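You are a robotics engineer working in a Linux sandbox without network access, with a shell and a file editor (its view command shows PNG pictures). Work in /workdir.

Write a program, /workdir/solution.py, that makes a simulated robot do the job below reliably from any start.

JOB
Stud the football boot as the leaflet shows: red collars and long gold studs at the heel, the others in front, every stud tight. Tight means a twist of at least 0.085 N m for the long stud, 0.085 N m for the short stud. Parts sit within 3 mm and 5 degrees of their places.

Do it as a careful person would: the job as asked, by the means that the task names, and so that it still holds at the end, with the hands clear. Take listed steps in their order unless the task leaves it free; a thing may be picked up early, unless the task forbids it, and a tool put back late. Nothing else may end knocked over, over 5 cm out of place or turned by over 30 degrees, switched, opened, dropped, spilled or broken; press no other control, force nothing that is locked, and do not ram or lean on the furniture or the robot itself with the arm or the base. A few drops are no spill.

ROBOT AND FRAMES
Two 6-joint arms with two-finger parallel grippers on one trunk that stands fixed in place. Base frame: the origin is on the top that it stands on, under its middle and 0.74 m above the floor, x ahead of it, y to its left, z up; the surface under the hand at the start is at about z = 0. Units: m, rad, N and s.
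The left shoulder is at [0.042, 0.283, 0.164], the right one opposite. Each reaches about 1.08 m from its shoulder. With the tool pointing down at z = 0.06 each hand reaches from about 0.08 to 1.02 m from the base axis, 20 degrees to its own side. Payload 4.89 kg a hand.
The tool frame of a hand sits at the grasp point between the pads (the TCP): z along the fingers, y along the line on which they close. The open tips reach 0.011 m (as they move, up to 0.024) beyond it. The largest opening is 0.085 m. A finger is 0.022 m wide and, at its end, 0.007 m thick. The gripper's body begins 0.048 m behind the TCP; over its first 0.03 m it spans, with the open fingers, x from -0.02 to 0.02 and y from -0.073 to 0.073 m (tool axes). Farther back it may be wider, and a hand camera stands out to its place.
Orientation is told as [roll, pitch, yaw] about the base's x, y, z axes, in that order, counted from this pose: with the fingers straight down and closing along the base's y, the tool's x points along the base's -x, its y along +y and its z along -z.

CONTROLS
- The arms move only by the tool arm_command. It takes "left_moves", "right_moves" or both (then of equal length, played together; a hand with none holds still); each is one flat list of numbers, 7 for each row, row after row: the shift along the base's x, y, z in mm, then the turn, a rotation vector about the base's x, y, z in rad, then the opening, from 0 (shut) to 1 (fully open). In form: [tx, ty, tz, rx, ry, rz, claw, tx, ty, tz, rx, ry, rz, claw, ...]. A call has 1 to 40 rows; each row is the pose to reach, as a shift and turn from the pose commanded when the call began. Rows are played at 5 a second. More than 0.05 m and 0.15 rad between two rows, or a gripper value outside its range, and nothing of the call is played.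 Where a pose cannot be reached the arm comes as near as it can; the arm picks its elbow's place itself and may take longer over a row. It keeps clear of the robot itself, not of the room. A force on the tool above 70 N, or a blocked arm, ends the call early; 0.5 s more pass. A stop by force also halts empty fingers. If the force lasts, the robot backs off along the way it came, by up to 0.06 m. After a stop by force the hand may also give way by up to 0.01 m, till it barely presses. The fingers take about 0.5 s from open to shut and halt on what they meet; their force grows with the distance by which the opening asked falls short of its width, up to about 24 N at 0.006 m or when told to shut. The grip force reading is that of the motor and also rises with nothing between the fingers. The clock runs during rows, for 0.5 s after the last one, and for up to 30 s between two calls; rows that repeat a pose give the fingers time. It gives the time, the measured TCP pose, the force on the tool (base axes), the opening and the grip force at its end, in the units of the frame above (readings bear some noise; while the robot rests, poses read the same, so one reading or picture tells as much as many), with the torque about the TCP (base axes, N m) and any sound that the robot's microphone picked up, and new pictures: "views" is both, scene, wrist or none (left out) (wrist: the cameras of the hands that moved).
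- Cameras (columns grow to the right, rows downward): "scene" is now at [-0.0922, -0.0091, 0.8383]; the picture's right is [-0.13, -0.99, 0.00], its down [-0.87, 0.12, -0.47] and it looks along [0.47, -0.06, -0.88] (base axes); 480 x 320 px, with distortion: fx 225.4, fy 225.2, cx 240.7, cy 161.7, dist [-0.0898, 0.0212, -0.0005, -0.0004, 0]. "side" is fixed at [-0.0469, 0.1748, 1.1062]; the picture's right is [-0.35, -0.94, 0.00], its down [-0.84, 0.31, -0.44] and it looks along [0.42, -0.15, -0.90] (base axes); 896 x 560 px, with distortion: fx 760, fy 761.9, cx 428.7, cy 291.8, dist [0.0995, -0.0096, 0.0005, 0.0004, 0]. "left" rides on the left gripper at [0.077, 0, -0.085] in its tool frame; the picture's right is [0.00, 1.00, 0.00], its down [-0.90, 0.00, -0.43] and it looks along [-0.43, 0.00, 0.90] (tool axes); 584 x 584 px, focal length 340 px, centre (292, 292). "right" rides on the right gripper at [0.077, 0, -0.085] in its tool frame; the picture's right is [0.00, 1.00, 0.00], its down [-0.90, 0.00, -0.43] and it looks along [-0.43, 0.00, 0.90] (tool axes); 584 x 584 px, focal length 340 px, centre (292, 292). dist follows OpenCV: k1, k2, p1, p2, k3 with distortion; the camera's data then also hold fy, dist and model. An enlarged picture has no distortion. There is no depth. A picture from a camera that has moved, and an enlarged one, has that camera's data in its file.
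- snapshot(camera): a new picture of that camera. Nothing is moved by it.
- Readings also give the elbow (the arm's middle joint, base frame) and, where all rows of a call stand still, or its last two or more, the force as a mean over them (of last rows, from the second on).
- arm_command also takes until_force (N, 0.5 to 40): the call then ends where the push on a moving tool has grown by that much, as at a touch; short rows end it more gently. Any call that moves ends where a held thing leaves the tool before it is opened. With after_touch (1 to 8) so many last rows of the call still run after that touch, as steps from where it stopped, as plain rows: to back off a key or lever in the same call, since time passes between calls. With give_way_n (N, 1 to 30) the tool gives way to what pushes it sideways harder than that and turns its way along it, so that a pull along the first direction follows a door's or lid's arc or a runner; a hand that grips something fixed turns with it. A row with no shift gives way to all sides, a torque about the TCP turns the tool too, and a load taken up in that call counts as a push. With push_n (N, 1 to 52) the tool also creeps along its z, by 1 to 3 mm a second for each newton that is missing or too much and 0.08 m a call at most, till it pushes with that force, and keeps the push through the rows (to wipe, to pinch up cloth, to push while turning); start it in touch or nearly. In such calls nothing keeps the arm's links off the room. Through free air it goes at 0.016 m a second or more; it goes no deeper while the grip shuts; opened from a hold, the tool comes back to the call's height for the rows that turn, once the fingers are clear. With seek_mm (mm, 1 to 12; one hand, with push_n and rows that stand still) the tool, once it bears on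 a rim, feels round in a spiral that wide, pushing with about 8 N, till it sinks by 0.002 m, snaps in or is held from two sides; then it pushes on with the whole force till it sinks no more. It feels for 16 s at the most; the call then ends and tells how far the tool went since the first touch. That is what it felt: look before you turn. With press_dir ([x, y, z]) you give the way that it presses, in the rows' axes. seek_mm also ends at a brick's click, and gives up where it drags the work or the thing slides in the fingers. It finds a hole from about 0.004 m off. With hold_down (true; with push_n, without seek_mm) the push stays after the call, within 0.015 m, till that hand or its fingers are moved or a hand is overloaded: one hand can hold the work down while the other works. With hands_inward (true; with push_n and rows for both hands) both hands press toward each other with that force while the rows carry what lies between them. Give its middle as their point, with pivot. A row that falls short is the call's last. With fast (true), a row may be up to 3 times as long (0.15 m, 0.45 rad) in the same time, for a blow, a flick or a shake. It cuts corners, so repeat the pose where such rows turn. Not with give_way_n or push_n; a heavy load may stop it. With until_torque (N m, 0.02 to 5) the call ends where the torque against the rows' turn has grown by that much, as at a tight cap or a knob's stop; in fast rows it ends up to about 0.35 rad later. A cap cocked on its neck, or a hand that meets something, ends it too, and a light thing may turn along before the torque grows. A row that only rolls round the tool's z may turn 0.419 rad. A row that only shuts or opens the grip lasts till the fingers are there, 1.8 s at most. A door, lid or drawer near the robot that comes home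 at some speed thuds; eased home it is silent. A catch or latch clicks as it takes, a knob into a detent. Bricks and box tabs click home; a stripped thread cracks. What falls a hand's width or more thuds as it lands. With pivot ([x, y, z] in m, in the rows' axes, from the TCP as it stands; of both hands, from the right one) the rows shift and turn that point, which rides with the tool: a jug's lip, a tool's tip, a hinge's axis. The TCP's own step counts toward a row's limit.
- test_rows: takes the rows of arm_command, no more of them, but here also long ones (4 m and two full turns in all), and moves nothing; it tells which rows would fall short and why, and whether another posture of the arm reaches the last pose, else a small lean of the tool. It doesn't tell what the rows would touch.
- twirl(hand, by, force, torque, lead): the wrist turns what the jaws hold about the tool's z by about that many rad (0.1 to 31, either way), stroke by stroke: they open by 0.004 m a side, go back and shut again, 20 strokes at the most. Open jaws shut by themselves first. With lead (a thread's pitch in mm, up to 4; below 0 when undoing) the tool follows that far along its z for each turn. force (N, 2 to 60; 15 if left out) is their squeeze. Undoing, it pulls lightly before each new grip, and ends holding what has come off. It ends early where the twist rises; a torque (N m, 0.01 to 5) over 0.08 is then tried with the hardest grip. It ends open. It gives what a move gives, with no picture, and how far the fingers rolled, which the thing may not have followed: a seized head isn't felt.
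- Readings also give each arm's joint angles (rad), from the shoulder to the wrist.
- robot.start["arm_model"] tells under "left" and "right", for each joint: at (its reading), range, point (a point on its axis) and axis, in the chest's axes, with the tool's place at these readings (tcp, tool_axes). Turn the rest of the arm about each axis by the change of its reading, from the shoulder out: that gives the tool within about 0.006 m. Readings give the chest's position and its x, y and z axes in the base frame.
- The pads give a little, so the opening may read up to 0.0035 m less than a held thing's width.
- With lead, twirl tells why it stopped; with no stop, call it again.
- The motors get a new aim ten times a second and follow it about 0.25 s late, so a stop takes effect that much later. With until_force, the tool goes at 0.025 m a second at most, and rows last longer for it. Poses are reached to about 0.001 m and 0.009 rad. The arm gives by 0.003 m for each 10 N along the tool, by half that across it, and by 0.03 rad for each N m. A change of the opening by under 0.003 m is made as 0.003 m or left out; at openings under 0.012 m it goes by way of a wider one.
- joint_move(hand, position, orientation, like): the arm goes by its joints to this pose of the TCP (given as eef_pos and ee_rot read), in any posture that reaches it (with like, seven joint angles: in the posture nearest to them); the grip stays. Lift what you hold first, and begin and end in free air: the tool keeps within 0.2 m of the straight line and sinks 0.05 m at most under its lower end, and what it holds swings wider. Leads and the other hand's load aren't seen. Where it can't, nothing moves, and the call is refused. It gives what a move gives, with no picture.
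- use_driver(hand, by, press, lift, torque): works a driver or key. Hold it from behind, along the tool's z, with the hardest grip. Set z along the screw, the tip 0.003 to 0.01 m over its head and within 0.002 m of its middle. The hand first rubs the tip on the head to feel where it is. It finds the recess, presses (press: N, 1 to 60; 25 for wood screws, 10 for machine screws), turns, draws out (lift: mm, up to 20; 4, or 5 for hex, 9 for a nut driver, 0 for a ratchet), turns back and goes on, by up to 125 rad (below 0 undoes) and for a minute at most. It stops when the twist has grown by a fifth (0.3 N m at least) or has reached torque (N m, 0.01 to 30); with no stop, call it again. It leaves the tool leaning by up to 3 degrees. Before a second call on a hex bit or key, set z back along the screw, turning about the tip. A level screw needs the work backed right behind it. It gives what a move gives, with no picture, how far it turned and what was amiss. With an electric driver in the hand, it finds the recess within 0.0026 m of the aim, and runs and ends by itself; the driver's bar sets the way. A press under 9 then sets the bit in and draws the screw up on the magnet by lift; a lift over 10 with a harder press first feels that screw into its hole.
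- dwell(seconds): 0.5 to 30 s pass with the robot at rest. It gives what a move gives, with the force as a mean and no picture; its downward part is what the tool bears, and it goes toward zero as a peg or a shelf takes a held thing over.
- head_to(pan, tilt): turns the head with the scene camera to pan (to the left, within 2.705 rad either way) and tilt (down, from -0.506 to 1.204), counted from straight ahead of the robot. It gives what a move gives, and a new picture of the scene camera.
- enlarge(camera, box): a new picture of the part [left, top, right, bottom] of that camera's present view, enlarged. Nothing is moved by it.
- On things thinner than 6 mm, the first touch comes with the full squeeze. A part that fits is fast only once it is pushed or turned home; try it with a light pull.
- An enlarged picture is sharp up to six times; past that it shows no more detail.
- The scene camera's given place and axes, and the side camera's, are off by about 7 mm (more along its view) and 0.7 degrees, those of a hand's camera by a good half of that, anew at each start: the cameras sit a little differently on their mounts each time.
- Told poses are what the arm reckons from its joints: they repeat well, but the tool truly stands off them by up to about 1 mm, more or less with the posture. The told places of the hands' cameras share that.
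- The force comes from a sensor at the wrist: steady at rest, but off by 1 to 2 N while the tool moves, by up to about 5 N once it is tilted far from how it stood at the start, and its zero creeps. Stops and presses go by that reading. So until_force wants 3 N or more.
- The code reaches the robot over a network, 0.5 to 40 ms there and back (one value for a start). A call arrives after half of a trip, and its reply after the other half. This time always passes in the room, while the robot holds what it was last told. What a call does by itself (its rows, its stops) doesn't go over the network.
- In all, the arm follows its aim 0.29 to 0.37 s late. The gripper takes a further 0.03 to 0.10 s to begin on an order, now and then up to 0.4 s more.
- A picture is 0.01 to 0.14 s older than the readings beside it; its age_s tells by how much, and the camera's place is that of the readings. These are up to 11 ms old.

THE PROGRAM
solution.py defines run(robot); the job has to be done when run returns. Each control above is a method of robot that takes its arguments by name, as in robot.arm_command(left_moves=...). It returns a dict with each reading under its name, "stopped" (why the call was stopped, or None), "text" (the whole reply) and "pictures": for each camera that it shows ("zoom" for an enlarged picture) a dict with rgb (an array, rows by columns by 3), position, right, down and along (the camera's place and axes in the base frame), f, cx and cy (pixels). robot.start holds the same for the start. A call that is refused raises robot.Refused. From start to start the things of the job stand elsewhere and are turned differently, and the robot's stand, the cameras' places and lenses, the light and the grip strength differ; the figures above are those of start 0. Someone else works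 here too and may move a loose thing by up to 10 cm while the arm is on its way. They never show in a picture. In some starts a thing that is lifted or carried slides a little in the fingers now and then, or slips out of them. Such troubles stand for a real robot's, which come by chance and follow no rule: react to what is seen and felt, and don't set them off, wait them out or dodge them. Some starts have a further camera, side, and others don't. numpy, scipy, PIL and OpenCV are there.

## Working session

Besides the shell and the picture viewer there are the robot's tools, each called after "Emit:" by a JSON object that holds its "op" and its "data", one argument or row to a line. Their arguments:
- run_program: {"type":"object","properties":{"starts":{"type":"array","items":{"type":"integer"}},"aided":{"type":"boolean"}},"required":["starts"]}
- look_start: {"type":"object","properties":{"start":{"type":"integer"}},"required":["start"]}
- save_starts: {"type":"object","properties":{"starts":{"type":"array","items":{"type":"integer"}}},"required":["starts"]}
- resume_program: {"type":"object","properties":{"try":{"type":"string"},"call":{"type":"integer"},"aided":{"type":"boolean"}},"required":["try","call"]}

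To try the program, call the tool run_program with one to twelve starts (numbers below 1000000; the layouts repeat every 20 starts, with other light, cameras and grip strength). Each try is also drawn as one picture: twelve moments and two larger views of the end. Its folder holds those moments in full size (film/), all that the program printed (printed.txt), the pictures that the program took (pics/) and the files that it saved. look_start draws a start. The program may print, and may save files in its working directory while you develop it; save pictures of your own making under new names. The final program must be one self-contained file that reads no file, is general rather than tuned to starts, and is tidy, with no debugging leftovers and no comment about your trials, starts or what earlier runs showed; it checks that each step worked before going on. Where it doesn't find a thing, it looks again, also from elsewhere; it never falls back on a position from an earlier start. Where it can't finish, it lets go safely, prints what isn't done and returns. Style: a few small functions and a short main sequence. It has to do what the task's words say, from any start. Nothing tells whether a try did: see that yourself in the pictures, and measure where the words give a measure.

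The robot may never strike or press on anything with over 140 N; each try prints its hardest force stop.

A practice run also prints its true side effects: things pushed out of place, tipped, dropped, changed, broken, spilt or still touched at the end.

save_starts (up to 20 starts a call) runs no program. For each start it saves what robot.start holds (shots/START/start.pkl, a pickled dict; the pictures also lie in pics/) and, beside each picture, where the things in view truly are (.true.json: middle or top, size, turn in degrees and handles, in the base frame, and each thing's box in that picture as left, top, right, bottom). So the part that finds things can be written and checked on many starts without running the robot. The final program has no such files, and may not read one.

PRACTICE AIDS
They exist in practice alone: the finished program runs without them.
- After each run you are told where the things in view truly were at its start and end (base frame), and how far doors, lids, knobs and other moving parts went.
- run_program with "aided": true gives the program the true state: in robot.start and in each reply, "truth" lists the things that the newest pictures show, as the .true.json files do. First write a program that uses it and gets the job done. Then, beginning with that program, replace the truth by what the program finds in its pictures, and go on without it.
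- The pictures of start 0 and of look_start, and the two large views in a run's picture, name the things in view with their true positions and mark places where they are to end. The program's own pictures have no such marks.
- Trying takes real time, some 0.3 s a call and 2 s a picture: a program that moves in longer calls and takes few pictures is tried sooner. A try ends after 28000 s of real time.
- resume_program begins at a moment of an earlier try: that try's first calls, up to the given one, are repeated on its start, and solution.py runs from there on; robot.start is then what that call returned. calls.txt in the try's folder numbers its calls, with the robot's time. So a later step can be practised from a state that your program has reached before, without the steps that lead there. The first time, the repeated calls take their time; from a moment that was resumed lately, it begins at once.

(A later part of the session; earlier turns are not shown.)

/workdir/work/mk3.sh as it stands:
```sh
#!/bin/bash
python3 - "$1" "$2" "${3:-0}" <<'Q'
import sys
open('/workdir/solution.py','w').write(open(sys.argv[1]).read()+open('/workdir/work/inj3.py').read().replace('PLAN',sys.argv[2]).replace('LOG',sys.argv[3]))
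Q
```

```bash
cd /workdir; cat work/s10.py | head -520
```

```text
"""Studs a football boot as its leaflet shows: the left hand sets the collars, the right hand screws the studs in.

Things are found by fitting their outlines to the hand cameras' pictures; seating and screwing go by touch.
A pose is six numbers in the base frame: a position, then roll, pitch and yaw. A part's origin is the middle of the
face that it stands on; a stud that lies on its side has a roll of a quarter turn.
"""
from collections import namedtuple

import cv2
import numpy as np
from scipy.ndimage import map_coordinates
from scipy.optimize import least_squares
from scipy.spatial.transform import Rotation as Rot

MM = 0.001
UP = np.array([0.0, 0.0, 1.0])
HIGH = 0.26         # TCP height at which a held part clears the studded boot
TIP = 23.5 * MM     # from the TCP to the ends of the shut fingers
GAP = 10 * MM       # how much wider than a part the fingers stand to pass it
PITCH = 0.8 * MM    # of the studs' thread
STARTED = 15 * MM   # height of a stud's head over the sole where its thread begins
THREAD = 32.0       # rad that a started stud turns till it sits on its collar
SEATED = 0.18       # N m: the peak of twist that ends the screwing down
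TIGHT = 0.085       # N m: the twist that counts as tight
SLANT = 0.85        # lean of a hand that takes a lying stud, which it can then hold upright over the sole


class Trouble(Exception):
    """A step did not work."""


def check(condition, complaint):
    if not condition:
        raise Trouble(complaint)


# ---------------------------------------------------------------- shapes

def yawed(yaw, lean=0.0):
    return Rot.from_euler('ZY', (yaw, lean))


def upright(point, yaw=0.0):
    return np.r_[point, 0, 0, yaw]


def lying(point, yaw):
    return np.r_[point, np.pi / 2, 0, yaw]


def lies(pose):
    return pose[3] != 0


def place(points, pose):
    return Rot.from_euler('xyz', pose[3:]).apply(points) + pose[:3]


def rings(*sections, corners=32):
    """Corners of level rings, each given as (radius, height) in mm."""
    angles = np.arange(corners) * 2 * np.pi / corners
    return np.array([(r * np.cos(a), r * np.sin(a), z) for r, z in sections for a in angles]) * MM


def stud_head(height, *hexagons):
    return np.vstack([rings(*hexagons, corners=6), rings((6.8, 8), (5.9, height - 3), (4.5, height - 1), (2, height))])


# The edges that show on a lying stud, from end to end: those of its hexagon's upper flats and its shank's sides.
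RIDGES = np.array([edge for s in (-1, 1) for edge in (
    ((4.04 * s, 7, 0), (4.04 * s, 7, 8.6)), ((-4.04, 7, 4.3 + 4.3 * s), (4.04, 7, 4.3 + 4.3 * s)),
    ((4.04 * s, 7, 0), (8.08 * s, 0, 0)), ((4.04 * s, 7, 8.6), (8.08 * s, 0, 8.6)),
    ((2.3 * s, 0, -7), (2.3 * s, 0, -2)))]) * MM

# The sole in the boot's own frame, x toward the toe.
SOLE_Z = 165 * MM
SOLE = np.array([(-137, 0), (-134, 11), (-128, 20.5), (-120, 27.5), (-104, 33), (-88, 35), (-48, 37), (-24, 39),
                 (16, 44.5), (48, 46), (64, 46), (80, 42), (104, 30.5), (124, 19), (132, 8.5), (136, -4), (132, -16),
                 (120, -27), (104, -35), (80, -44), (60, -46), (40, -44), (0, -37), (-32, -34), (-88, -34.5),
                 (-104, -33), (-120, -27.5), (-128, -20.5), (-134, -11)]) * MM
STRIPES = [np.array([(-68, y - 2), (8, y - 2), (8, y + 2), (-68, y + 2)]) * MM for y in (-7, 7)]
SOCKETS = np.array([(-98.2, 21, 0), (-98.2, -21, 0), (30, 29, 0), (30, -29, 0), (85, 22, 0), (85, -22, 0)]) * MM
HEEL, FRONT = (0, 1), (2, 3, 4, 5)

# The gripper's wrist, camera, bracket and knuckles, from the TCP of a hand that points straight down.
BODY = np.vstack([rings((41, 100), (41, 130), (41, 160), corners=16)] + [
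    np.array([(x, y, z) for y in (-half, half) for z in heights]) * MM
    for x, half, heights in ((-98, 18, (88, 115)), (59, 16, (85, 120)), (-16, 68, (40, 75)), (16, 68, (40, 75)))])

# colour: weights of red, green and blue that set a thing off from its ground.
# standing, lying: heights at which a loose part's origin can rest in that way, that on its board first.
Kind = namedtuple('Kind', 'name colour shape width standing lying', defaults=(0, (), ()))
RED, YELLOW, SILVER = (1, -1, 0), (0, 1, -1), (-1, 0, 1)
SOCKET = Kind('socket', YELLOW, rings((4.97, 0), (4.97, 6)))
RED_COLLAR = Kind('red collar', RED, rings((10.48, 0), (10.48, 9)), 21 * MM,
                  (9 * MM, 0, 20 * MM, SOLE_Z, SOLE_Z + 6 * MM))
YELLOW_COLLAR = RED_COLLAR._replace(name='yellow collar', colour=YELLOW)
LONG_STUD = Kind('long stud', YELLOW, stud_head(17, (8.08, 0), (8.08, 8)), 14 * MM,
                 (20 * MM, 28 * MM, 8 * MM, SOLE_Z + 8 * MM, SOLE_Z + STARTED), (27 * MM, 7 * MM, SOLE_Z + 7 * MM))
# Silver mirrors its ground: only what faces up shows its colour, and only against wood.
SHORT_STUD = Kind('short stud', SILVER, stud_head(13, (8.08, 8)), 14 * MM,
                  (20 * MM, 28 * MM, 8 * MM), (27 * MM, 7 * MM))


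def is_collar(kind):
    return kind.name.endswith('collar')


def beside_sole(boot, point):
    """How far a point lies outside the sole's outline, seen from above."""
    local = yawed(-boot[5]).apply(point - boot[:3])
    return -cv2.pointPolygonTest(np.float32(SOLE), tuple(local[:2]), True)


# ---------------------------------------------------------------- seeing

class View:
    """A picture with its camera. A hand camera's mount is its offset from the TCP and its twist, in its own axes."""

    def __init__(self, picture, tcp=None, mount=None):
        self.picture, self.rgb, self.tcp = picture, picture['rgb'], tcp
        self.eye, self.axes = picture['position'], np.array([picture[k] for k in ('right', 'down', 'along')])
        if mount is not None:
            self.eye, self.axes = tcp + mount[:3] @ self.axes, Rot.from_rotvec(mount[3:]).as_matrix() @ self.axes

    def project(self, points):
        lens, local = self.picture, (points - self.eye) @ self.axes.T
        xy = local[..., :2] / np.maximum(local[..., 2:], MM)
        k1, k2 = lens.get('dist', (0, 0))[:2]
        r2 = (xy ** 2).sum(-1, keepdims=True)
        focal = lens['f'], lens.get('fy', lens['f'])
        return xy * (1 + r2 * (k1 + r2 * k2)) * focal + (lens['cx'] - 0.5, lens['cy'] - 0.5)

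    def scale(self, point):
        """Pixels to the metre at that point."""
        return self.picture['f'] / ((point - self.eye) @ self.axes[2])

    def at_height(self, point, z):
        """Where the line of sight through a point meets that height."""
        return self.eye + (point - self.eye) * (z - self.eye[2]) / (point[2] - self.eye[2])

    def plan(self, middle, half, step):
        """The level plane round middle as seen from above: the image, what of it is in sight, each pixel's place."""
        ticks = np.arange(-half, half + step / 2, step)
        grid = np.stack([*np.meshgrid(ticks, ticks), np.zeros((len(ticks),) * 2)], -1) + middle
        px = np.clip(self.project(grid), -9, 9999).astype(np.float32)
        seen = ((px >= 0) & (px <= np.array(self.rgb.shape[1::-1]) - 1)).all(-1)
        if self.tcp is not None:
            seen &= px[..., 1] < 350 + 0.25 * abs(px[..., 0] - 292)     # above the gripper
        rgb = cv2.GaussianBlur(self.rgb, (0, 0), max(0.3, 0.4 * step * abs(self.scale(middle))))
        return cv2.remap(rgb, px, None, cv2.INTER_LINEAR), seen, grid


def tint(rgb, colour, ground):
    """How much of a colour each pixel shows against its ground."""
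    ground = np.float32(ground) + 5
    burnt = (rgb > 250) & (ground < 200) & (False, True, False)     # overexposed yellow has more green than it reads
    return (rgb * np.where(burnt, 1.4, 1) / ground) @ colour


def sample(image, px):
    return map_coordinates(image, [px[..., 1], px[..., 0]], order=1, mode='nearest')


def outline(view, shape, pose, count=72):
    """Points of a convex shape along its outline in the picture, their pixels and the outward normals there."""
    px = view.project(place(shape, pose))
    hull = cv2.convexHull(px.astype(np.float32), returnPoints=False).ravel()
    hull = np.r_[hull, hull[0]]
    sides = np.diff(px[hull], axis=0)
    length = np.r_[0, np.cumsum(np.linalg.norm(sides, axis=1))]
    at = (np.arange(count) + 0.5) / count * length[-1]
    points = np.stack([np.interp(at, length, c) for c in shape[hull].T], 1)
    normals = sides[np.searchsorted(length, at) - 1] @ [[0, -1], [1, 0]]
    return points, view.project(place(points, pose)), normals / np.linalg.norm(normals, axis=1, keepdims=True)


def fit(view, kind, pose, free=(0, 1), search=8 * MM):
    """Moves the free numbers of a pose till the outline lies on colour edges; also gives the share of it that does."""
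    pose, free, per_mm = np.array(pose, float), list(free), view.scale(pose[:3]) * MM
    points, px, normals = outline(view, kind.shape, pose)
    ground = [np.median(sample(view.rgb[..., c], px + 5 * per_mm * normals)) for c in range(3)]
    blur, span = max(0.7, 0.12 * per_mm), max(1.5, 0.5 * per_mm)
    image = cv2.GaussianBlur(tint(view.rgb, kind.colour, ground), (0, 0), blur)

    def contrast(at, gap):
        return sample(image, at - gap * normals) - sample(image, at + gap * normals)

    def misses(values):
        pose[free] = values
        return ((view.project(place(points, pose)) - edges) * normals).sum(1) * weight / per_mm

    ticks = np.arange(-search / MM * per_mm, search / MM * per_mm, span / 2)
    shifts = np.stack(np.meshgrid(ticks, ticks), -1).reshape(-1, 1, 2)
    edges, weight = px + shifts[np.clip(contrast(px + shifts, span), -0.05, 0.3).sum(1).argmax()], 1
    for reach in (1.0, 0.7, 0.5, 0.4, 0.4, 0.4):
        pose[free] = least_squares(misses, pose[free], loss='cauchy', f_scale=0.375 * reach,
                                   x_scale=np.repeat([MM, 0.1], 3)[free]).x
        points, px, normals = outline(view, kind.shape, pose)
        offsets = np.linspace(-1, 1, 41) * max(2.5, reach * per_mm)
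        drops = contrast(px + offsets[:, None, None] * normals, blur)
        best = offsets[drops.argmax(0)]
        edges, weight = px + best[:, None] * normals, np.clip(drops.max(0) / 0.06, 0.01, 1)
    return pose, np.mean((abs(best) < max(1.0, 0.25 * per_mm)) & (weight > 0.6))


def fit_ridges(view, origin):
    """Pose of a stud that lies near origin, by its edges whatever their colour; also gives how well they show."""
    per_mm, best = view.scale(origin) * MM, (None, 0)
    image = cv2.GaussianBlur(np.log(view.rgb + np.float32(10)), (0, 0), max(0.7, 0.1 * per_mm))
    shifts = np.mgrid[-10:10:0.25, -10:10:0.25].T.reshape(-1, 1, 2)

    def contrast(at, way):
        sides = [cv2.remap(image, np.float32(at + gap * per_mm * way), None, cv2.INTER_LINEAR,
                           borderMode=cv2.BORDER_REPLICATE) for gap in (-0.22, 0.22)]
        return np.maximum.reduce(cv2.split(cv2.absdiff(*sides)))

    for yaw in np.radians(np.arange(0, 360, 4)):
        starts, ends = (view.project(place(RIDGES[:, end], lying(origin, yaw))) for end in (0, 1))
        along = np.tile((ends - starts) / np.linalg.norm(ends - starts, axis=1, keepdims=True), (4, 1))
        at = np.linspace(starts, ends, 6)[1:-1].reshape(-1, 2) + shifts * per_mm
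        support = np.clip((contrast(at, along @ [[0, -1], [1, 0]]) - contrast(at, along)) / 0.06, 0, 1).mean(1) ** 2
        if support.max() > best[1]:
            seen = origin + MM * shifts[support.argmax(), 0] @ view.axes[:2]
            best = lying(view.at_height(seen, origin[2]), yaw), support.max()
    return best


def find_sole(view, middle, half, step=2.5 * MM):
    """Rough pose of the boot from its white, striped sole, or None."""
    rgb, seen, grid = view.plan(np.r_[middle[:2], SOLE_Z], half, step)
    white = np.log(rgb.min(2).astype(np.float32) + 20)
    white[~seen] = white[seen].mean()
    size, best, boot = int(0.15 / step), 0.42, None

    def drawn(polygons, yaw):
        corners = [yawed(yaw).apply(np.c_[p, np.zeros(len(p))])[:, :2] / step + size for p in polygons]
        return cv2.fillPoly(np.zeros((2 * size + 1,) * 2, np.float32), [np.int32(c * 16) for c in corners], 1, shift=4)

    for yaw in np.radians(np.arange(0, 360, 3)):
        sole = drawn([SOLE], yaw)
        match = cv2.matchTemplate(white, sole - drawn(STRIPES, yaw), cv2.TM_CCOEFF_NORMED,
                                  mask=cv2.dilate(sole, np.ones((7, 7), np.uint8)))
        _, score, _, (u, v) = cv2.minMaxLoc(np.nan_to_num(match, nan=0, posinf=0, neginf=0))
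        if score > best:
            best, boot = score, upright(grid[v + size, u + size], yaw)
    return boot


def spots(view, kind, middle):
    """Places on the level round middle that show a patch of a part's colour and size, the likeliest first."""
    rgb, seen, grid = view.plan(middle + 8 * MM * UP, 0.22, MM)
    colour = np.clip(tint(rgb, kind.colour, cv2.medianBlur(rgb, 45)), -0.1, 0.5) * seen
    radius, distance = kind.width / 2 / MM, np.hypot(*np.mgrid[-20:21, -20:21])
    inside = (distance < radius) & (distance > (5 if is_collar(kind) else -1))
    around = (distance > radius + 4) & (distance < radius + 9)
    score = cv2.filter2D(colour, -1, inside / inside.sum()) - 2 * cv2.filter2D(abs(colour), -1, around / around.sum())
    while score.max() > 0.2:
        u, v = cv2.minMaxLoc(score)[3]
        cv2.circle(score, (u, v), 15, 0, -1)
        yield grid[v, u] - 8 * MM * UP


# ---------------------------------------------------------------- moving

# A part in the hand: where it was taken, the lean that holds it upright, and its origin in the axes of yawed().
Grip = namedtuple('Grip', 'kind pos rot lean offset')


class Hand:
    def __init__(self, robot, side):
        self.robot, self.side, self.outward = robot, side, 1 if side == 'left' else -1
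        self.shoulder = np.array(robot.start['arm_model'][side]['point'][0][:2])
        self.read(robot.start)
        self.opening, self.grip = self.width, None
        self.first_picture, self.first_rot = robot.snapshot(camera=side)['pictures'][side], self.rot
        camera = View(self.first_picture)
        self.mount = np.r_[camera.axes @ (camera.eye - self.pos), 0, 0, 0]

    def read(self, reply):
        self.pos, self.width = np.array(reply[f'{self.side}_eef_pos']), reply[f'{self.side}_width']
        self.rot, self.twist = Rot.from_euler('xyz', reply[f'{self.side}_ee_rot']), reply[f'{self.side}_torque'][2]
        return reply

    def holds(self):
        return self.grip is not None and abs(self.width - self.grip.kind.width) < 3 * MM

    def part(self):
        """Where the held part is."""
        return self.pos + self.rot.apply(self.grip.offset)

    def shift(self, by=(0, 0, 0), turn=(0, 0, 0), opening=None, step=0.04, **options):
        """Moves in a straight line; gives the reason if the move was stopped."""
        self.opening = self.opening if opening is None else opening
        count = int(np.ceil(max(1, np.linalg.norm(by) / step, np.linalg.norm(turn) / 0.14)))
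        shares = np.minimum(np.arange(1, count + 2) / count, 1)
        rows = np.c_[np.outer(shares, np.r_[np.array(by) / MM, turn]), np.full(count + 1, min(1, self.opening / 0.085))]
        return self.read(self.robot.arm_command(**{f'{self.side}_moves': rows.ravel().tolist()}, **options))['stopped']

    def turn_to(self, rot):
        return (rot * self.rot.inv()).as_rotvec()

    def go(self, pos, rot=None, **options):
        """Moves to a pose; tells whether the hand got there."""
        rot = self.rot if rot is None else rot
        self.shift(pos - self.pos, self.turn_to(rot), **options)
        return np.linalg.norm(pos - self.pos) < 3 * MM and np.linalg.norm(self.turn_to(rot)) < 0.03

    def reaches(self, *poses):
        rows = np.ravel([np.r_[(pos - self.pos) / MM, self.turn_to(rot), 0.3] for pos, rot in poses])
        return 'fall short' not in self.robot.test_rows(**{f'{self.side}_moves': rows.tolist()})['text']

    def rise(self):
        return self.go(np.r_[self.pos[:2], max(HIGH, self.pos[2])])

    def release(self):
        self.shift(opening=self.grip.kind.width + GAP)
        self.grip = None

    def stand_by(self):
        self.go(np.array([0.34, 0.35 * self.outward, 0.33]), yawed(0))

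    def park(self):
        """Swings the arm out to its side, clear of the other's work."""
        self.go(np.r_[self.pos[:2], max(0.3, self.pos[2])])
        self.stand_by()
        self.go(np.array([0.25, 0.9 * self.outward, 0.4]))

    def look(self):
        return View(self.robot.snapshot(camera=self.side)['pictures'][self.side], self.pos, self.mount)

    def zoom(self, point, half=22 * MM):
        """An enlarged view of the surroundings of a point."""
        turn = self.rot * self.first_rot.inv()
        axes = {k: turn.apply(self.first_picture[k]) for k in ('right', 'down', 'along')}
        camera = View({**self.first_picture, **axes}, self.pos, self.mount)
        side = np.clip(half * camera.scale(point), 49, 290)
        middle = np.clip(camera.project(point), side, 583 - side)
        box = np.r_[middle - side, middle + side].astype(int).tolist()
        return View(self.robot.enlarge(camera=self.side, box=box)['pictures']['zoom'], self.pos, self.mount)


# ---------------------------------------------------------------- finding the boot

def spot_boot(robot):
    """Rough pose of the boot, from the head's camera."""
    pan, tilt = robot.start['head pan, tilt']
    for turn in (0, 0.4, -0.4):
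        boot = find_sole(View(robot.head_to(pan=pan + turn, tilt=tilt)['pictures']['scene']), (0.3, 0), 0.45)
        if boot is not None:
            return boot
    raise Trouble('the boot is not in sight')


def relocate(hand, boot):
    """Looks at the boot from higher up, and corrects its pose if it stands elsewhere."""
    hand.rise()
    hand.go(np.r_[boot[:2] + (0.02, 0), 0.36], yawed(0))
    seen = find_sole(hand.look(), boot, 0.3)
    if seen is not None and np.linalg.norm(place(SOCKETS, seen) - place(SOCKETS, boot), axis=1).max() > 8 * MM:
        boot[:] = seen


def sight_sockets(hand, boot):
    """Views the bare sockets from several sides; gives (view, socket number, pixel) for each one made out."""
    sightings = []
    for along, height, yaw in ((0, 0.29, 0), (0.055, 0.225, 1.3), (-0.08, 0.225, -1.3), (0.055, 0.225, -1.3),
                               (-0.06, 0.25, 1.3), (0.03, 0.24, 0)):
        hand.go(np.r_[place([along, 0, 0], boot)[:2], height], yawed(yaw))
        hand.shift()
        view = hand.look()
        if not sightings:
            boot = find_sole(view, boot, 0.25)
            check(boot is not None, 'the sole is not in sight')
        for k, socket in enumerate(place(SOCKETS, boot)):
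            if np.all(abs(view.project(socket) - (292, 210)) < (260, 180)):
                pose, support = fit(view, SOCKET, upright(socket), free=(0, 1, 2), search=16 * MM)
                if support > 0.5:
                    sightings.append((view, k, view.project(pose[:3] + 3 * MM * UP)))
    return sightings


def calibrate(hand, boot):
    """Finds how the hand's camera truly sits and, with it, the boot's exact pose."""
    sightings = sight_sockets(hand, boot)
    check(len(sightings) >= 10, 'too few sockets are made out')

    def misses(x):
        sockets = place(SOCKETS, upright([x[6], x[7], SOLE_Z + 3 * MM], x[8]))
        return np.concatenate([View(v.picture, v.tcp, x[:6]).project(sockets[k]) - px for v, k, px in sightings])

    best = least_squares(misses, np.r_[hand.mount, boot[[0, 1, 5]]], loss='soft_l1', f_scale=0.3, x_scale=MM)
    check(np.percentile(abs(best.fun), 80) < 2.5, 'the views of the sockets disagree')
    hand.mount, boot[[0, 1, 5]] = best.x[:6], best.x[6:]


def get_ready(hand, boot):
    hand.stand_by()
    for _ in range(3):
        try:
            return calibrate(hand, boot)
        except Trouble as why:
            print(f'{hand.side} camera: {why}')
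            relocate(hand, boot)
    raise Trouble('the boot could not be measured')


# ---------------------------------------------------------------- fetching a part

def sight(hand, kind, pose):
    """Where a thing that should be at a pose is seen, or None."""
    seen, support = fit(hand.zoom(pose[:3]), kind, pose)
    return seen[:3] if support > 0.5 else None


def stands_at(hand, kind, pose):
    seen = sight(hand, kind, pose)
    return seen is not None and np.linalg.norm(seen - pose[:3]) < 3 * MM


def fit_resting(view, kind, origin, way):
    """The best fit of a part that is upright or lying near origin."""
    if is_collar(kind):
        return fit(view, kind, upright(origin))
    if kind is SHORT_STUD and way is lying:
        return fit_ridges(view, origin)
    yaws = (0, 0.35, 0.7) if way is upright else np.arange(10) * np.pi / 5
    return max((fit(view, kind, way(origin, yaw), free=(0, 1, 5)) for yaw in yaws), key=lambda found: found[1])


def measure(hand, kind, point):
    """Pose of a loose part near a point, or None; one way of resting after another is tried till it fits well."""
    view, best, found = hand.zoom(point + 6 * MM * UP), 0.5, None
    for way, z in [(upright, z) for z in kind.standing] + [(lying, z) for z in kind.lying]:
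        if best <= 0.75 and abs(z - point[2]) < 0.05:
            pose, support = fit_resting(view, kind, view.at_height(point, z), way)
            if support > best:
                best, found = support, pose
    return found


def find_on_sole(hand, kind, boot, k, yaw):
    """Looks on the boot for the part that was meant for socket k; gives its pose and the sockets round it, or None."""
    sockets = place(SOCKETS, boot)
    hand.go(np.r_[boot[:2] + (0.02, 0), 0.36], yawed(yaw), opening=0.085)
    for point in spots(hand.look(), kind, boot[:3]):
        fitted = any(np.linalg.norm(point - socket) < 15 * MM for socket in sockets[:k])
        pose = None if fitted or beside_sole(boot, point) > 0 else measure(hand, kind, point)
        if pose is not None:
            return pose, [socket for socket in sockets if np.linalg.norm(socket[:2] - pose[:2]) > 8 * MM]
    return None


def find_on_table(hand, kind, boot, yaw):
    """Looks for a loose part beside the boot, from one place after another; gives its pose and the collars near it."""
    for ahead, aside, height in ((0.33, 0.25, 0.3), (0.42, 0.2, 0.33), (0.33, 0.4, 0.33), (0.24, 0.12, 0.33),
                                 (0.55, 0, 0.33), (0.33, -0.15, 0.33)):
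        hand.go(np.array([ahead, boot[1] + hand.outward * aside, height]), yawed(yaw), opening=0.085)
        view, middle = hand.look(), np.r_[hand.pos[:2] - (0.04, 0), kind.standing[0]]
        collars = [*spots(view, RED_COLLAR, middle), *spots(view, YELLOW_COLLAR, middle)]
        for point in spots(view, kind, middle):
            on_boot = beside_sole(boot, view.at_height(point, SOLE_Z + 0.01)) < 0
            pose = None if on_boot else measure(hand, kind, point)
            if pose is not None:
                return pose, [p for p in collars if np.linalg.norm(p - point) > 15 * MM]
    raise Trouble('none is in sight')


def grip_pose(pose, yaw, lean):
    """The hand's pose with the fingers' ends beside a part, touching what it rests on."""
    foot = place([0, -7 * MM, 6 * MM], pose) if lies(pose) else pose[:3]
    rot, ahead = yawed(yaw, lean), np.clip(25 * lean, -6, 6) * MM
    return foot + rot.apply([-ahead, 0, TIP]) + (11 * MM - abs(ahead)) * abs(np.sin(lean)) * UP, rot


def grip_yaws(kind, pose):
    """The hand's yaws that suit a part: any for a collar, along a stud's flats, toward a lying one's head."""
    if is_collar(kind):
        return np.radians(np.arange(-120, 121, 15))
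    if lies(pose):
        return [pose[5] - np.pi / 2]
    return (pose[5] + np.pi / 6) % (np.pi / 3) - np.pi / 6 + np.pi / 3 * np.arange(-2, 3)


def crowding(kind, point, yaw, neighbours):
    """How far neighbouring parts reach into the room that the open fingers need round a part."""
    fingers = np.array([11 * MM, (kind.width + GAP) / 2 + 8 * MM])
    gaps = [np.linalg.norm(np.maximum(abs(yawed(-yaw).apply(p - point)[:2]) - fingers, 0)) for p in neighbours]
    return sum(max(0, kind.width / 2 + 3 * MM - gap) for gap in gaps)


def plan_grip(hand, kind, pose, neighbours, boot, favoured):
    """Yaw and lean of a grip that the arm reaches: clear of all else, near the favoured yaw, as upright as can be."""
    options = []
    for yaw in grip_yaws(kind, pose):
        for lean in np.linspace(-0.48, 0.48, 13):
            tcp, rot = grip_pose(pose, yaw, lean)
            wrist = tcp + rot.apply(0.242 * UP)
            if np.linalg.norm(wrist[:2] - hand.shoulder) > 0.25 - 0.1 * abs(lean):
                room = min(beside_sole(boot, p) for p in tcp + rot.apply(BODY)) if tcp[2] < SOLE_Z else 1
                overlap = max(0, 0.015 - room) + 2 * crowding(kind, pose[:3], yaw, neighbours)
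                options.append((abs(yaw - favoured) + 10 * abs(lean) + 500 * overlap, yaw, lean))
    for _, yaw, lean in sorted(options)[:40]:
        tcp, rot = grip_pose(pose, yaw, lean)
        if hand.reaches((np.r_[tcp[:2], HIGH], rot), (tcp - 3 * MM * UP, rot)):
            return yaw, lean
    raise Trouble('it is out of reach')


def grasp(hand, kind, pose, yaw, lean):
    """Comes down beside a part till the fingers touch, shuts them and lifts it."""
    tcp, rot = grip_pose(pose, yaw, lean)
    hand.go(tcp + 0.02 * UP, rot)
    hand.shift(-0.023 * UP, until_force=3)
    check(hand.pos[2] < tcp[2] + 4 * MM, 'the fingers came down on something')
    hand.shift(1.2 * MM * UP)
    check(lies(pose) or stands_at(hand, kind, pose), 'it is not between the fingers')
    hand.shift(opening=0)
    hand.grip = Grip(kind, hand.pos, rot, lean - pose[3], hand.rot.inv().apply(pose[:3] - hand.pos) * (1, 0, 1))
    check(hand.holds(), 'the fingers missed it')
```

```bash
cd /workdir; sed -n '520,700p' work/s10.py; diff work/s9.py work/s10.py; ls runs | tail -25
```

```text
    check(hand.holds(), 'the fingers missed it')
    hand.shift(0.02 * UP, step=0.01)
    hand.rise()
    check(hand.holds(), 'it slipped out')


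def regrasp(hand, boot, lean):
    """Sets a stud that is held on its side down on the sole, where there is room to take it anew at a slant."""
    kind, pose = hand.grip.kind, lying(place([-0.03, 0, 7 * MM], boot), 0.5)
    yaw, = grip_yaws(kind, pose)
    rot = yawed(yaw, lean)
    hand.go(np.r_[pose[:2], HIGH], yawed(0, lean))
    hand.go(pose[:3] + 0.02 * UP - rot.apply(hand.grip.offset), rot)
    hand.shift(-0.023 * UP, until_force=3)
    hand.release()
    hand.shift(0.02 * UP)
    grasp(hand, kind, pose, yaw, SLANT)
    hand.go(hand.pos, yawed(np.pi / 3))


def pick(hand, kind, pose, neighbours, boot, favoured):
    yaw, lean = plan_grip(hand, kind, pose, neighbours, boot, favoured)
    tcp, rot = grip_pose(pose, yaw, lean)
    hand.go(np.r_[tcp[:2], HIGH], rot, opening=kind.width + GAP)
    check(hand.go(tcp + rot.apply(0.05 * UP), rot, until_force=10), 'the way to it is blocked')
    seen = measure(hand, kind, pose[:3])
    check(seen is not None and lies(seen) == lies(pose), 'it is no longer where it was seen')
    grasp(hand, kind, seen, yaw, lean)
    if lies(pose):
        regrasp(hand, boot, lean)


def put_back(hand):
    pos, rot = hand.grip.pos, hand.grip.rot
    hand.go(np.r_[pos[:2], HIGH], rot)
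    hand.go(pos + 0.02 * UP, rot, until_force=10)
    hand.go(pos - 3 * MM * UP, rot, until_force=3)
    hand.release()
    hand.rise()


# ---------------------------------------------------------------- fitting a part

def lower(hand, boot, k, target, favoured, roll=0.0):
    """Lowers the held part onto its target at socket k, leaving room for a roll; gives the socket's exact place."""
    socket = place(SOCKETS, boot)[k]

    def over(yaw, height):
        rot = yawed(yaw, hand.grip.lean)
        return socket + rot.apply(height / np.cos(hand.grip.lean) * UP - hand.grip.offset), rot

    hand.go(np.r_[boot[:2], HIGH])
    yaw = next((yaw for yaw in roll / 2 + favoured / 2 + np.array([0, 0.5, -0.5, 1, -1])
                if hand.reaches(over(yaw, 0.05), *[over(yaw - r, 0) for r in np.linspace(0, roll, 4)])), None)
    check(yaw is not None and hand.go(*over(yaw, 0.055)), 'its socket is out of reach')
    check(hand.holds(), 'it slipped out')
    seen, rot = sight(hand, target, upright(socket)), yawed(yaw, hand.grip.lean)
    if seen is None:
        relocate(hand, boot)
        raise Trouble(f'the {target.name} is not where it should be')
    hand.go(seen + (0.016 if target is SOCKET else 0.024) * UP - rot.apply(hand.grip.offset), rot)
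    touched = hand.shift(-0.02 * UP, until_force=3)
    check(hand.holds(), 'it slipped out')
    check(touched, 'it met nothing')
    return seen


def set_collar(hand, boot, k, favoured):
    kind = hand.grip.kind
    socket = lower(hand, boot, k, SOCKET, favoured)
    felt = None
    for feeling in ({}, {'seek_mm': 4}):
        if hand.part()[2] > socket[2] + 3 * MM:
            felt = hand.shift(push_n=6, press_dir=[0, 0, -1], **feeling)
    check(hand.part()[2] < socket[2] + 4 * MM or 'sank' in (felt or ''), 'it does not go over its socket')
    hand.release()
    hand.shift(0.02 * UP)
    hand.shift(hand.rot.apply(0.035 * UP))
    check(stands_at(hand, kind, upright(socket)), 'it does not sit on its socket')
    return socket


def start_stud(hand, boot, k, favoured):
    """Turns the held stud into its socket and tries it with a light pull; gives the socket's exact place."""
    roll = 2.1
    if hand.grip.lean < -0.5:   # a slanted wrist has to keep to its own side of the boot
        favoured, roll = 4.0, 1.2
    socket = lower(hand, boot, k, RED_COLLAR if k in HEEL else YELLOW_COLLAR, favoured, roll)
    hand.shift(turn=-roll * UP, push_n=5, press_dir=[0, 0, -1], pivot=(hand.part() - hand.pos).tolist())
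    before = hand.pos[2]
    hand.shift(5 * MM * UP, step=MM, until_force=3)
    check(hand.pos[2] < before + 2 * MM, 'its thread did not catch')
    hand.release()
    return socket


def screw_down(hand, socket):
    """Screws a started stud in; tells whether the twist rose at the end of its thread."""
    turned = 0.0
    for _ in range(6):
        height = STARTED - min(turned, THREAD) / (2 * np.pi) * PITCH
        hand.go(socket + (height + TIP) * UP, yawed(hand.rot.as_euler('ZYX')[0]))
        reply = hand.read(hand.robot.twirl(hand=hand.side, by=4 * np.pi, force=15, torque=SEATED, lead=PITCH / MM))
        turned += reply['fingers rolled']
        if 'torque asked' in (reply['stopped'] or ''):
            return turned > 0.75 * THREAD
    return False


def tighten(hand):
    """Turns a seated stud on in small steps; tells whether their mean twist came to be well over TIGHT."""
    hand.shift(MM * UP)     # keeps the fingers' ends off the collar
    wide, zero, twists, tight = hand.opening, hand.twist, [], False
    hand.shift(opening=0)
    while not tight and len(twists) < 10:
        hand.shift(turn=-0.03 * UP)
        twists.append(hand.twist - zero)
        tight = len(twists) >= 4 and np.mean(twists[-4:]) > 1.4 * TIGHT
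    hand.shift(opening=wide)
    return tight


def mount(hand, kind, boot, k):
    """Fits a part to socket k, trying anew from another side when a step fails; tells whether that worked."""
    for attempt, favoured in enumerate((0, 0.8, -0.8, 1.6, 0, -1.6)):
        try:
            if not hand.holds():
                fallen = find_on_sole(hand, kind, boot, k, favoured / 2) if attempt % 2 else None
                pick(hand, kind, *(fallen or find_on_table(hand, kind, boot, favoured / 2)), boot, favoured)
            socket = (set_collar if is_collar(kind) else start_stud)(hand, boot, k, favoured)
            done = is_collar(kind) or (screw_down(hand, socket) and any(tighten(hand) for _ in range(3)))
            hand.rise()
            return done
        except Trouble as why:
            print(f'{kind.name} for socket {k + 1}: {why}')
        hand.rise()
        if hand.holds() and attempt % 2:    # for a fresh grip, or for good
            put_back(hand)
    return False


def run(robot):
    left, right = Hand(robot, 'left'), Hand(robot, 'right')
    try:
        boot = spot_boot(robot)
        left.park()
        for hand in (right, left):
            get_ready(hand, boot)
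            hand.park()
    except Trouble as why:
        print(f'Not done: no part is fitted, since {why}.')
        return
    for hand, kind, sockets in ((left, RED_COLLAR, HEEL), (right, LONG_STUD, HEEL),
                                (left, YELLOW_COLLAR, FRONT), (right, SHORT_STUD, FRONT)):
        for k in sockets:
            if not mount(hand, kind, boot, k):
                print(f'Not done: the {kind.name} for socket {k + 1}.')
        hand.park()
46a47,50
> def lying(point, yaw):
>     return np.r_[point, np.pi / 2, 0, yaw]
> 
> 
64a69,74
> # The edges that show on a lying stud, from end to end: those of its hexagon's upper flats and its shank's sides.
> RIDGES = np.array([edge for s in (-1, 1) for edge in (
>     ((4.04 * s, 7, 0), (4.04 * s, 7, 8.6)), ((-4.04, 7, 4.3 + 4.3 * s), (4.04, 7, 4.3 + 4.3 * s)),
>     ((4.04 * s, 7, 0), (8.08 * s, 0, 0)), ((4.04 * s, 7, 8.6), (8.08 * s, 0, 8.6)),
>     ((2.3 * s, 0, -7), (2.3 * s, 0, -2)))]) * MM
> 
90,91c100,102
< # Silver mirrors its ground: only the top of a standing stud shows, and only against wood.
< SHORT_STUD = Kind('short stud', SILVER, stud_head(13, (8.08, 8)), 14 * MM, (20 * MM, 28 * MM, 8 * MM))
---
> # Silver mirrors its ground: only what faces up shows its colour, and only against wood.
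> SHORT_STUD = Kind('short stud', SILVER, stud_head(13, (8.08, 8)), 14 * MM,
>                   (20 * MM, 28 * MM, 8 * MM), (27 * MM, 7 * MM))
195a207,228
> def fit_ridges(view, origin):
>     """Pose of a stud that lies near origin, by its edges whatever their colour; also gives how well they show."""
>     per_mm, best = view.scale(origin) * MM, (None, 0)
>     image = cv2.GaussianBlur(np.log(view.rgb + np.float32(10)), (0, 0), max(0.7, 0.1 * per_mm))
>     shifts = np.mgrid[-10:10:0.25, -10:10:0.25].T.reshape(-1, 1, 2)
> 
>     def contrast(at, way):
>         sides = [cv2.remap(image, np.float32(at + gap * per_mm * way), None, cv2.INTER_LINEAR,
>                            borderMode=cv2.BORDER_REPLICATE) for gap in (-0.22, 0.22)]
>         return np.maximum.reduce(cv2.split(cv2.absdiff(*sides)))
> 
>     for yaw in np.radians(np.arange(0, 360, 4)):
>         starts, ends = (view.project(place(RIDGES[:, end], lying(origin, yaw))) for end in (0, 1))
>         along = np.tile((ends - starts) / np.linalg.norm(ends - starts, axis=1, keepdims=True), (4, 1))
>         at = np.linspace(starts, ends, 6)[1:-1].reshape(-1, 2) + shifts * per_mm
>         support = np.clip((contrast(at, along @ [[0, -1], [1, 0]]) - contrast(at, along)) / 0.06, 0, 1).mean(1) ** 2
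>         if support.max() > best[1]:
>             seen = origin + MM * shifts[support.argmax(), 0] @ view.axes[:2]
>             best = lying(view.at_height(seen, origin[2]), yaw), support.max()
>     return best
> 
> 
387a421,430
> def fit_resting(view, kind, origin, way):
>     """The best fit of a part that is upright or lying near origin."""
>     if is_collar(kind):
>         return fit(view, kind, upright(origin))
>     if kind is SHORT_STUD and way is lying:
>         return fit_ridges(view, origin)
>     yaws = (0, 0.35, 0.7) if way is upright else np.arange(10) * np.pi / 5
>     return max((fit(view, kind, way(origin, yaw), free=(0, 1, 5)) for yaw in yaws), key=lambda found: found[1])
> 
> 
391,395c434,436
<     free, yaws = ((0, 1), (0,)) if is_collar(kind) else ((0, 1, 5), (0, 0.35, 0.7))
<     ways = [(z, 0, yaws) for z in kind.standing] + [(z, np.pi / 2, np.arange(10) * np.pi / 5) for z in kind.lying]
<     for z, roll, yaws in [way for way in ways if abs(way[0] - point[2]) < 0.05]:
<         for yaw in yaws:
<             pose, support = fit(view, kind, np.r_[view.at_height(point, z), roll, 0, yaw], free)
---
>     for way, z in [(upright, z) for z in kind.standing] + [(lying, z) for z in kind.lying]:
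>         if best <= 0.75 and abs(z - point[2]) < 0.05:
>             pose, support = fit_resting(view, kind, view.at_height(point, z), way)
398,399d438
<         if best > 0.75:
<             break
489c528
<     kind, pose = hand.grip.kind, np.r_[place([-0.03, 0, 7 * MM], boot), np.pi / 2, 0, 0.5]
---
>     kind, pose = hand.grip.kind, lying(place([-0.03, 0, 7 * MM], boot), 0.5)
048_start64028
049_start64028
050_start64028
051_start64028
052_start64028
053_start64030
053_start64031
053_start64032
053_start64033
053_start64034
053_start64035
053_start64036
053_start64037
053_start64038
053_start64039
054_start90500
054_start90501
054_start90502
054_start90503
054_start90504
054_start90505
054_start90506
054_start90507
054_start90508
054_start90509
```

```bash
cd /workdir; cat runs/054_start90507/printed.txt | head -30; work/mk3.sh work/s10.py "(2,3), {('short stud',2):('way',-0.3,0),('short stud',3):('way',0.3,0)}" 0; tail -5 solution.py
```

```text
short stud for socket 3: it slipped out
short stud for socket 6: it is no longer where it was seen
short stud for socket 6: none is in sight
short stud for socket 6: none is in sight
short stud for socket 6: none is in sight
short stud for socket 6: it is no longer where it was seen
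short stud for socket 6: none is in sight
Not done: the short stud for socket 6.
    if only is not None and r is not None: print('   m', point.round(3), None if r is None else r.round(3), round(max(_seen['fits'] or [0]), 2))
    return r
def screw_down(hand, socket):
    return _screw(hand, socket) if FULL else (print('   started') or False)
FULL = False
```

Emit:
{"op": "run_program", "data": {
  "starts": [3,5,9,12],
  "aided": true
}}

```text
start 3: the program ran to its end; ended at 351 s after 238 calls; force stops 0; side effects: none; picture: runs/055_start3/film.png
truly, at the start (base frame, m): football boot middle [0.287, 0.008, 0.086], turned 157.0 degrees; red stud collar middle [0.317, 0.306, 0.014], turned -95.0 degrees; red stud collar middle [0.249, 0.222, 0.014], turned -95.0 degrees; yellow stud collar middle [0.257, 0.312, 0.014], turned -95.0 degrees; yellow stud collar middle [0.253, 0.267, 0.014], turned -95.0 degrees; yellow stud collar middle [0.313, 0.262, 0.014], turned -95.0 degrees; yellow stud collar middle [0.308, 0.217, 0.014], turned -95.0 degrees; long stud middle [0.259, -0.219, 0.025], turned -84.0 degrees; long stud middle [0.323, -0.258, 0.025], turned -84.0 degrees; short stud middle [0.254, -0.175, 0.023], turned -84.0 degrees; short stud middle [0.314, -0.169, 0.023], turned -84.0 degrees; short stud middle [0.319, -0.214, 0.023], turned -84.0 degrees; short stud middle [0.263, -0.264, 0.023], turned -84.0 degrees; boot leaflet middle [0.488, 0.351, 0.133], turned -88.0 degrees
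truly, at the end (base frame, m): football boot middle [0.287, 0.008, 0.086], turned 157.0 degrees; red stud collar middle [0.317, 0.306, 0.014], turned -95.0 degrees; red stud collar middle [0.249, 0.222, 0.014], turned -95.0 degrees; yellow stud collar middle [0.271, 0.046, 0.17], turned -78.0 degrees; yellow stud collar middle [0.253, 0.267, 0.014], turned -95.0 degrees; yellow stud collar middle [0.248, -0.007, 0.17], turned -96.0 degrees; yellow stud collar middle [0.308, 0.217, 0.014], turned -95.0 degrees; long stud middle [0.257, -0.217, 0.025], turned -88.0 degrees; long stud middle [0.321, -0.257, 0.025], turned -85.0 degrees; short stud middle [0.248, -0.007, 0.181], turned 173.0 degrees; short stud middle [0.283, -0.078, 0.007], turned -93.0 degrees; short stud middle [0.317, -0.212, 0.023], turned -85.0 degrees; short stud middle [0.261, -0.262, 0.023], turned -85.0 degrees
DROP ('short stud', 2) ('way', -0.3, 0) at [ 0.245 -0.229  0.256] [([0.244, -0.229, 0.031], 0, -90.0)]
short stud for socket 3: it slipped out
   m [ 0.243 -0.228  0.02 ] [ 0.244 -0.229  0.028  0.     0.    -0.006] 1.0
   m [ 0.244 -0.229  0.028] [ 0.245 -0.229  0.028  0.     0.    -0.006] 1.0
   started
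Not done: the short stud for socket 3.
DROP ('short stud', 3) ('way', 0.3, 0) at [ 0.305 -0.114  0.215] [([0.283, -0.078, 0.007], 90, -93.0)]
short stud for socket 4: it slipped out
   m [ 0.283 -0.087  0.02 ] [ 0.281 -0.079  0.007  1.571  0.     1.536] 0.42
short stud for socket 4: the way to it is blocked
   m [ 0.284 -0.084  0.02 ] [ 0.28  -0.078  0.007  1.571  0.     1.466] 0.4
short stud for socket 4: the way to it is blocked
   m [ 0.284 -0.088  0.02 ] [ 0.28  -0.078  0.007  1.571  0.     1.536] 0.36
short stud for socket 4: the way to it is blocked
   m [ 0.284 -0.086  0.02 ] [ 0.279 -0.087  0.027  1.571  0.     1.466] 0.44
short stud for socket 4: the way to it is blocked
   m [ 0.285 -0.083  0.02 ] [ 0.281 -0.078  0.007  1.571  0.     1.536] 0.42
short stud for socket 4: the way to it is blocked
Not done: the short stud for socket 4.

start 5: the program ran to its end; ended at 386 s after 272 calls; force stops 1, the hardest at 70 N; side effects: none; picture: runs/055_start5/film.png
truly, at the start (base frame, m): football boot middle [0.208, 0.033, 0.086], turned -128.0 degrees; red stud collar middle [0.265, 0.325, 0.014], turned -90.0 degrees; red stud collar middle [0.205, 0.235, 0.014], turned -90.0 degrees; yellow stud collar middle [0.194, 0.344, 0.014], turned -47.0 degrees; yellow stud collar middle [0.205, 0.28, 0.014], turned -90.0 degrees; yellow stud collar middle [0.265, 0.28, 0.014], turned -90.0 degrees; yellow stud collar middle [0.263, 0.219, 0.014], turned -94.0 degrees; long stud middle [0.211, -0.238, 0.025], turned -90.0 degrees; long stud middle [0.271, -0.283, 0.025], turned -90.0 degrees; short stud middle [0.211, -0.193, 0.023], turned -90.0 degrees; short stud middle [0.271, -0.193, 0.023], turned -90.0 degrees; short stud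 middle [0.271, -0.238, 0.023], turned -90.0 degrees; short stud middle [0.211, -0.283, 0.023], turned -90.0 degrees; boot leaflet middle [0.464, 0.374, 0.133], turned -90.0 degrees
truly, at the end (base frame, m): football boot middle [0.207, 0.034, 0.086], turned -128.0 degrees; red stud collar middle [0.265, 0.325, 0.014], turned -90.0 degrees; red stud collar middle [0.205, 0.235, 0.014], turned -90.0 degrees; yellow stud collar middle [0.194, 0.344, 0.014], turned -46.0 degrees; yellow stud collar middle [0.212, -0.008, 0.17], turned -62.0 degrees; yellow stud collar middle [0.166, 0.029, 0.17], turned -91.0 degrees; yellow stud collar middle [0.263, 0.219, 0.014], turned -94.0 degrees; long stud middle [0.211, -0.238, 0.025], turned -90.0 degrees; long stud middle [0.271, -0.283, 0.025], turned -90.0 degrees; short stud middle [0.166, 0.028, 0.181], turned 111.0 degrees; short stud middle [0.271, -0.193, 0.023], turned -90.0 degrees; short stud middle [0.271, -0.238, 0.023], turned -90.0 degrees; short stud middle [0.18, -0.378, 0.007], turned -7.0 degrees
DROP ('short stud', 2) ('way', -0.3, 0) at [ 0.212 -0.378  0.254] [([0.18, -0.378, 0.007], 90, -7.0)]
short stud for socket 3: it slipped out
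   m [ 0.184 -0.383  0.02 ] [ 0.18  -0.376  0.007  1.571  0.     6.144] 0.35
short stud for socket 3: it is out of reach
short stud for socket 3: none is in sight
short stud for socket 3: none is in sight
   m [ 0.184 -0.381  0.02 ] [ 0.181 -0.376  0.007  1.571  0.     6.144] 0.31
short stud for socket 3: it is out of reach
short stud for socket 3: none is in sight
Not done: the short stud for socket 3.
DROP ('short stud', 3) ('way', 0.3, 0) at [ 0.211 -0.125  0.214] [([0.187, -0.117, 0.007], 90, 175.0)]
short stud for socket 4: it slipped out
   m [ 0.189 -0.122  0.02 ] [ 0.186 -0.12   0.007  1.571  0.     3.072] 0.29
   m [ 0.186 -0.12   0.007] [ 0.187 -0.12   0.007  1.571  0.     3.072] 0.32
   started
Not done: the short stud for socket 4.

start 9: the program ran to its end; ended at 458 s after 303 calls; force stops 0; side effects: none; picture: runs/055_start9/film.png
truly, at the start (base frame, m): football boot middle [0.237, -0.024, 0.086], turned -95.0 degrees; red stud collar middle [0.259, 0.278, 0.014], turned -86.0 degrees; red stud collar middle [0.206, 0.184, 0.014], turned -86.0 degrees; yellow stud collar middle [0.199, 0.274, 0.014], turned -86.0 degrees; yellow stud collar middle [0.202, 0.229, 0.014], turned -86.0 degrees; yellow stud collar middle [0.258, 0.241, 0.014], turned 34.0 degrees; yellow stud collar middle [0.265, 0.189, 0.014], turned -86.0 degrees; long stud middle [0.202, -0.262, 0.025], turned -96.0 degrees; long stud middle [0.257, -0.313, 0.025], turned -96.0 degrees; short stud middle [0.206, -0.217, 0.023], turned -96.0 degrees; short stud middle [0.266, -0.223, 0.023], turned -96.0 degrees; short stud middle [0.262, -0.268, 0.023], turned -96.0 degrees; short stud middle [0.197, -0.306, 0.023], turned -96.0 degrees; boot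 leaflet middle [0.448, 0.345, 0.133], turned -91.0 degrees
truly, at the end (base frame, m): football boot middle [0.237, -0.024, 0.086], turned -95.0 degrees; red stud collar middle [0.259, 0.278, 0.014], turned -86.0 degrees; red stud collar middle [0.206, 0.184, 0.014], turned -86.0 degrees; yellow stud collar middle [0.206, -0.051, 0.17], turned -74.0 degrees; yellow stud collar middle [0.202, 0.229, 0.014], turned -86.0 degrees; yellow stud collar middle [0.264, -0.055, 0.17], turned 35.0 degrees; yellow stud collar middle [0.266, 0.189, 0.014], turned -86.0 degrees; long stud middle [0.202, -0.262, 0.025], turned -96.0 degrees; long stud middle [0.257, -0.313, 0.025], turned -96.0 degrees; short stud middle [0.206, -0.217, 0.023], turned -96.0 degrees; short stud middle [0.276, -0.145, 0.007], turned -44.0 degrees; short stud middle [0.282, -0.479, 0.008], turned -85.0 degrees; short stud middle [0.197, -0.306, 0.023], turned -96.0 degrees
DROP ('short stud', 2) ('way', -0.3, 0) at [ 0.269 -0.341  0.256] [([0.282, -0.479, 0.008], 46, -85.0)]
short stud for socket 3: it slipped out
   m [ 0.28  -0.472  0.02 ] [ 0.28  -0.469  0.028  0.     0.    -0.013] 0.51
short stud for socket 3: it is no longer where it was seen
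   m [ 0.279 -0.468  0.02 ] [ 0.277 -0.485  0.007  1.571  0.     1.606] 0.54
short stud for socket 3: it is no longer where it was seen
short stud for socket 3: none is in sight
   m [ 0.279 -0.469  0.02 ] [ 0.286 -0.485  0.007  1.571  0.     4.747] 0.51
short stud for socket 3: it is no longer where it was seen
   m [ 0.281 -0.465  0.02 ] [ 0.286 -0.484  0.007  1.571  0.     4.817] 0.51
short stud for socket 3: it is no longer where it was seen
Not done: the short stud for socket 3.
DROP ('short stud', 3) ('way', 0.3, 0) at [ 0.258 -0.163  0.213] [([0.276, -0.145, 0.007], 90, -44.0)]
short stud for socket 4: it slipped out
short stud for socket 4: none is in sight
short stud for socket 4: none is in sight
short stud for socket 4: none is in sight
short stud for socket 4: none is in sight
short stud for socket 4: none is in sight
Not done: the short stud for socket 4.

start 12: the program ran to its end; ended at 398 s after 249 calls; force stops 0; side effects: none; picture: runs/055_start12/film.png
truly, at the start (base frame, m): football boot middle [0.305, 0.008, 0.086], turned -77.0 degrees; red stud collar middle [0.322, 0.298, 0.014], turned -100.0 degrees; red stud collar middle [0.248, 0.219, 0.014], turned -100.0 degrees; yellow stud collar middle [0.263, 0.308, 0.014], turned -100.0 degrees; yellow stud collar middle [0.255, 0.263, 0.014], turned -100.0 degrees; yellow stud collar middle [0.315, 0.253, 0.014], turned -100.0 degrees; yellow stud collar middle [0.307, 0.209, 0.014], turned -100.0 degrees; long stud middle [0.25, -0.233, 0.025], turned -90.0 degrees; long stud middle [0.31, -0.278, 0.025], turned -90.0 degrees; short stud middle [0.25, -0.188, 0.023], turned -90.0 degrees; short stud middle [0.31, -0.188, 0.023], turned -90.0 degrees;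 short stud middle [0.31, -0.233, 0.023], turned -90.0 degrees; short stud middle [0.25, -0.278, 0.023], turned -90.0 degrees; boot leaflet middle [0.495, 0.382, 0.133], turned -91.0 degrees; stud board middle [0.28, -0.233, 0.01], turned -90.0 degrees; yellow duster middle [0.371, -0.478, 0.022], its own corners [[0.342, -0.524, 0.001], [0.256, -0.465, 0.001], [0.408, -0.506, 0.052], [0.43, -0.561, 0.001]], 20% lying open
truly, at the end (base frame, m): football boot middle [0.31, 0.008, 0.086], turned -74.0 degrees; red stud collar middle [0.322, 0.298, 0.014], turned -100.0 degrees; red stud collar middle [0.248, 0.219, 0.014], turned -100.0 degrees; yellow stud collar middle [0.347, -0.013, 0.17], turned -111.0 degrees; yellow stud collar middle [0.255, 0.263, 0.014], turned -100.0 degrees; yellow stud collar middle [0.29, -0.029, 0.17], turned -105.0 degrees; yellow stud collar middle [0.307, 0.209, 0.014], turned -100.0 degrees; long stud middle [0.25, -0.233, 0.025], turned -90.0 degrees; long stud middle [0.31, -0.279, 0.025], turned -90.0 degrees; short stud middle [0.291, -0.028, 0.181], turned -160.0 degrees; short stud middle [0.346, -0.013, 0.181], turned -40.0 degrees; short stud middle [0.31, -0.233, 0.023], turned -90.0 degrees; short stud middle [0.25, -0.278, 0.023], turned -90.0 degrees
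DROP ('short stud', 2) ('way', -0.3, 0) at [ 0.312 -0.247  0.255] [([0.309, -0.26, 0.027], 90, 178.0)]
short stud for socket 3: it slipped out
   m [ 0.309 -0.263  0.02 ] [ 0.309 -0.258  0.027  1.571  0.     6.213] 0.43
   m [ 0.309 -0.258  0.027] [ 0.31  -0.257  0.027  1.571  0.     6.213] 0.42
   started
Not done: the short stud for socket 3.
DROP ('short stud', 3) ('way', 0.3, 0) at [ 0.267 -0.13   0.214] [([0.255, -0.115, 0.007], 90, -165.0)]
short stud for socket 4: it slipped out
   m [ 0.254 -0.119  0.02 ] [ 0.256 -0.118  0.007  1.571  0.     3.351] 0.28
   m [ 0.256 -0.118  0.007] [ 0.256 -0.117  0.007  1.571  0.     3.421] 0.28
short stud for socket 4: the fingers came down on something
   m [ 0.254 -0.117  0.02 ] [ 0.255 -0.117  0.007  1.571  0.     3.421] 0.26
   m [ 0.255 -0.117  0.007] [ 0.256 -0.117  0.007  1.571  0.     3.421] 0.21
   started
Not done: the short stud for socket 4.
```

```bash
cd /workdir; cp work/s9.py solution.py; ls runs/055_start5; grep -n -i -B6 -A3 "70 N\|above" runs/055_start5/calls.txt | cut -c1-260 | head -60; sed -n 1,5p runs/055_start5/calls.txt | cut -c1-300
```

```text
calls.txt
film
film.png
pics
printed.txt
solution.py
1 0.1 s snapshot
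2 0.1 s snapshot
3 1.2 s head_to
4 3.9 s arm_command
5 5.7 s arm_command
```

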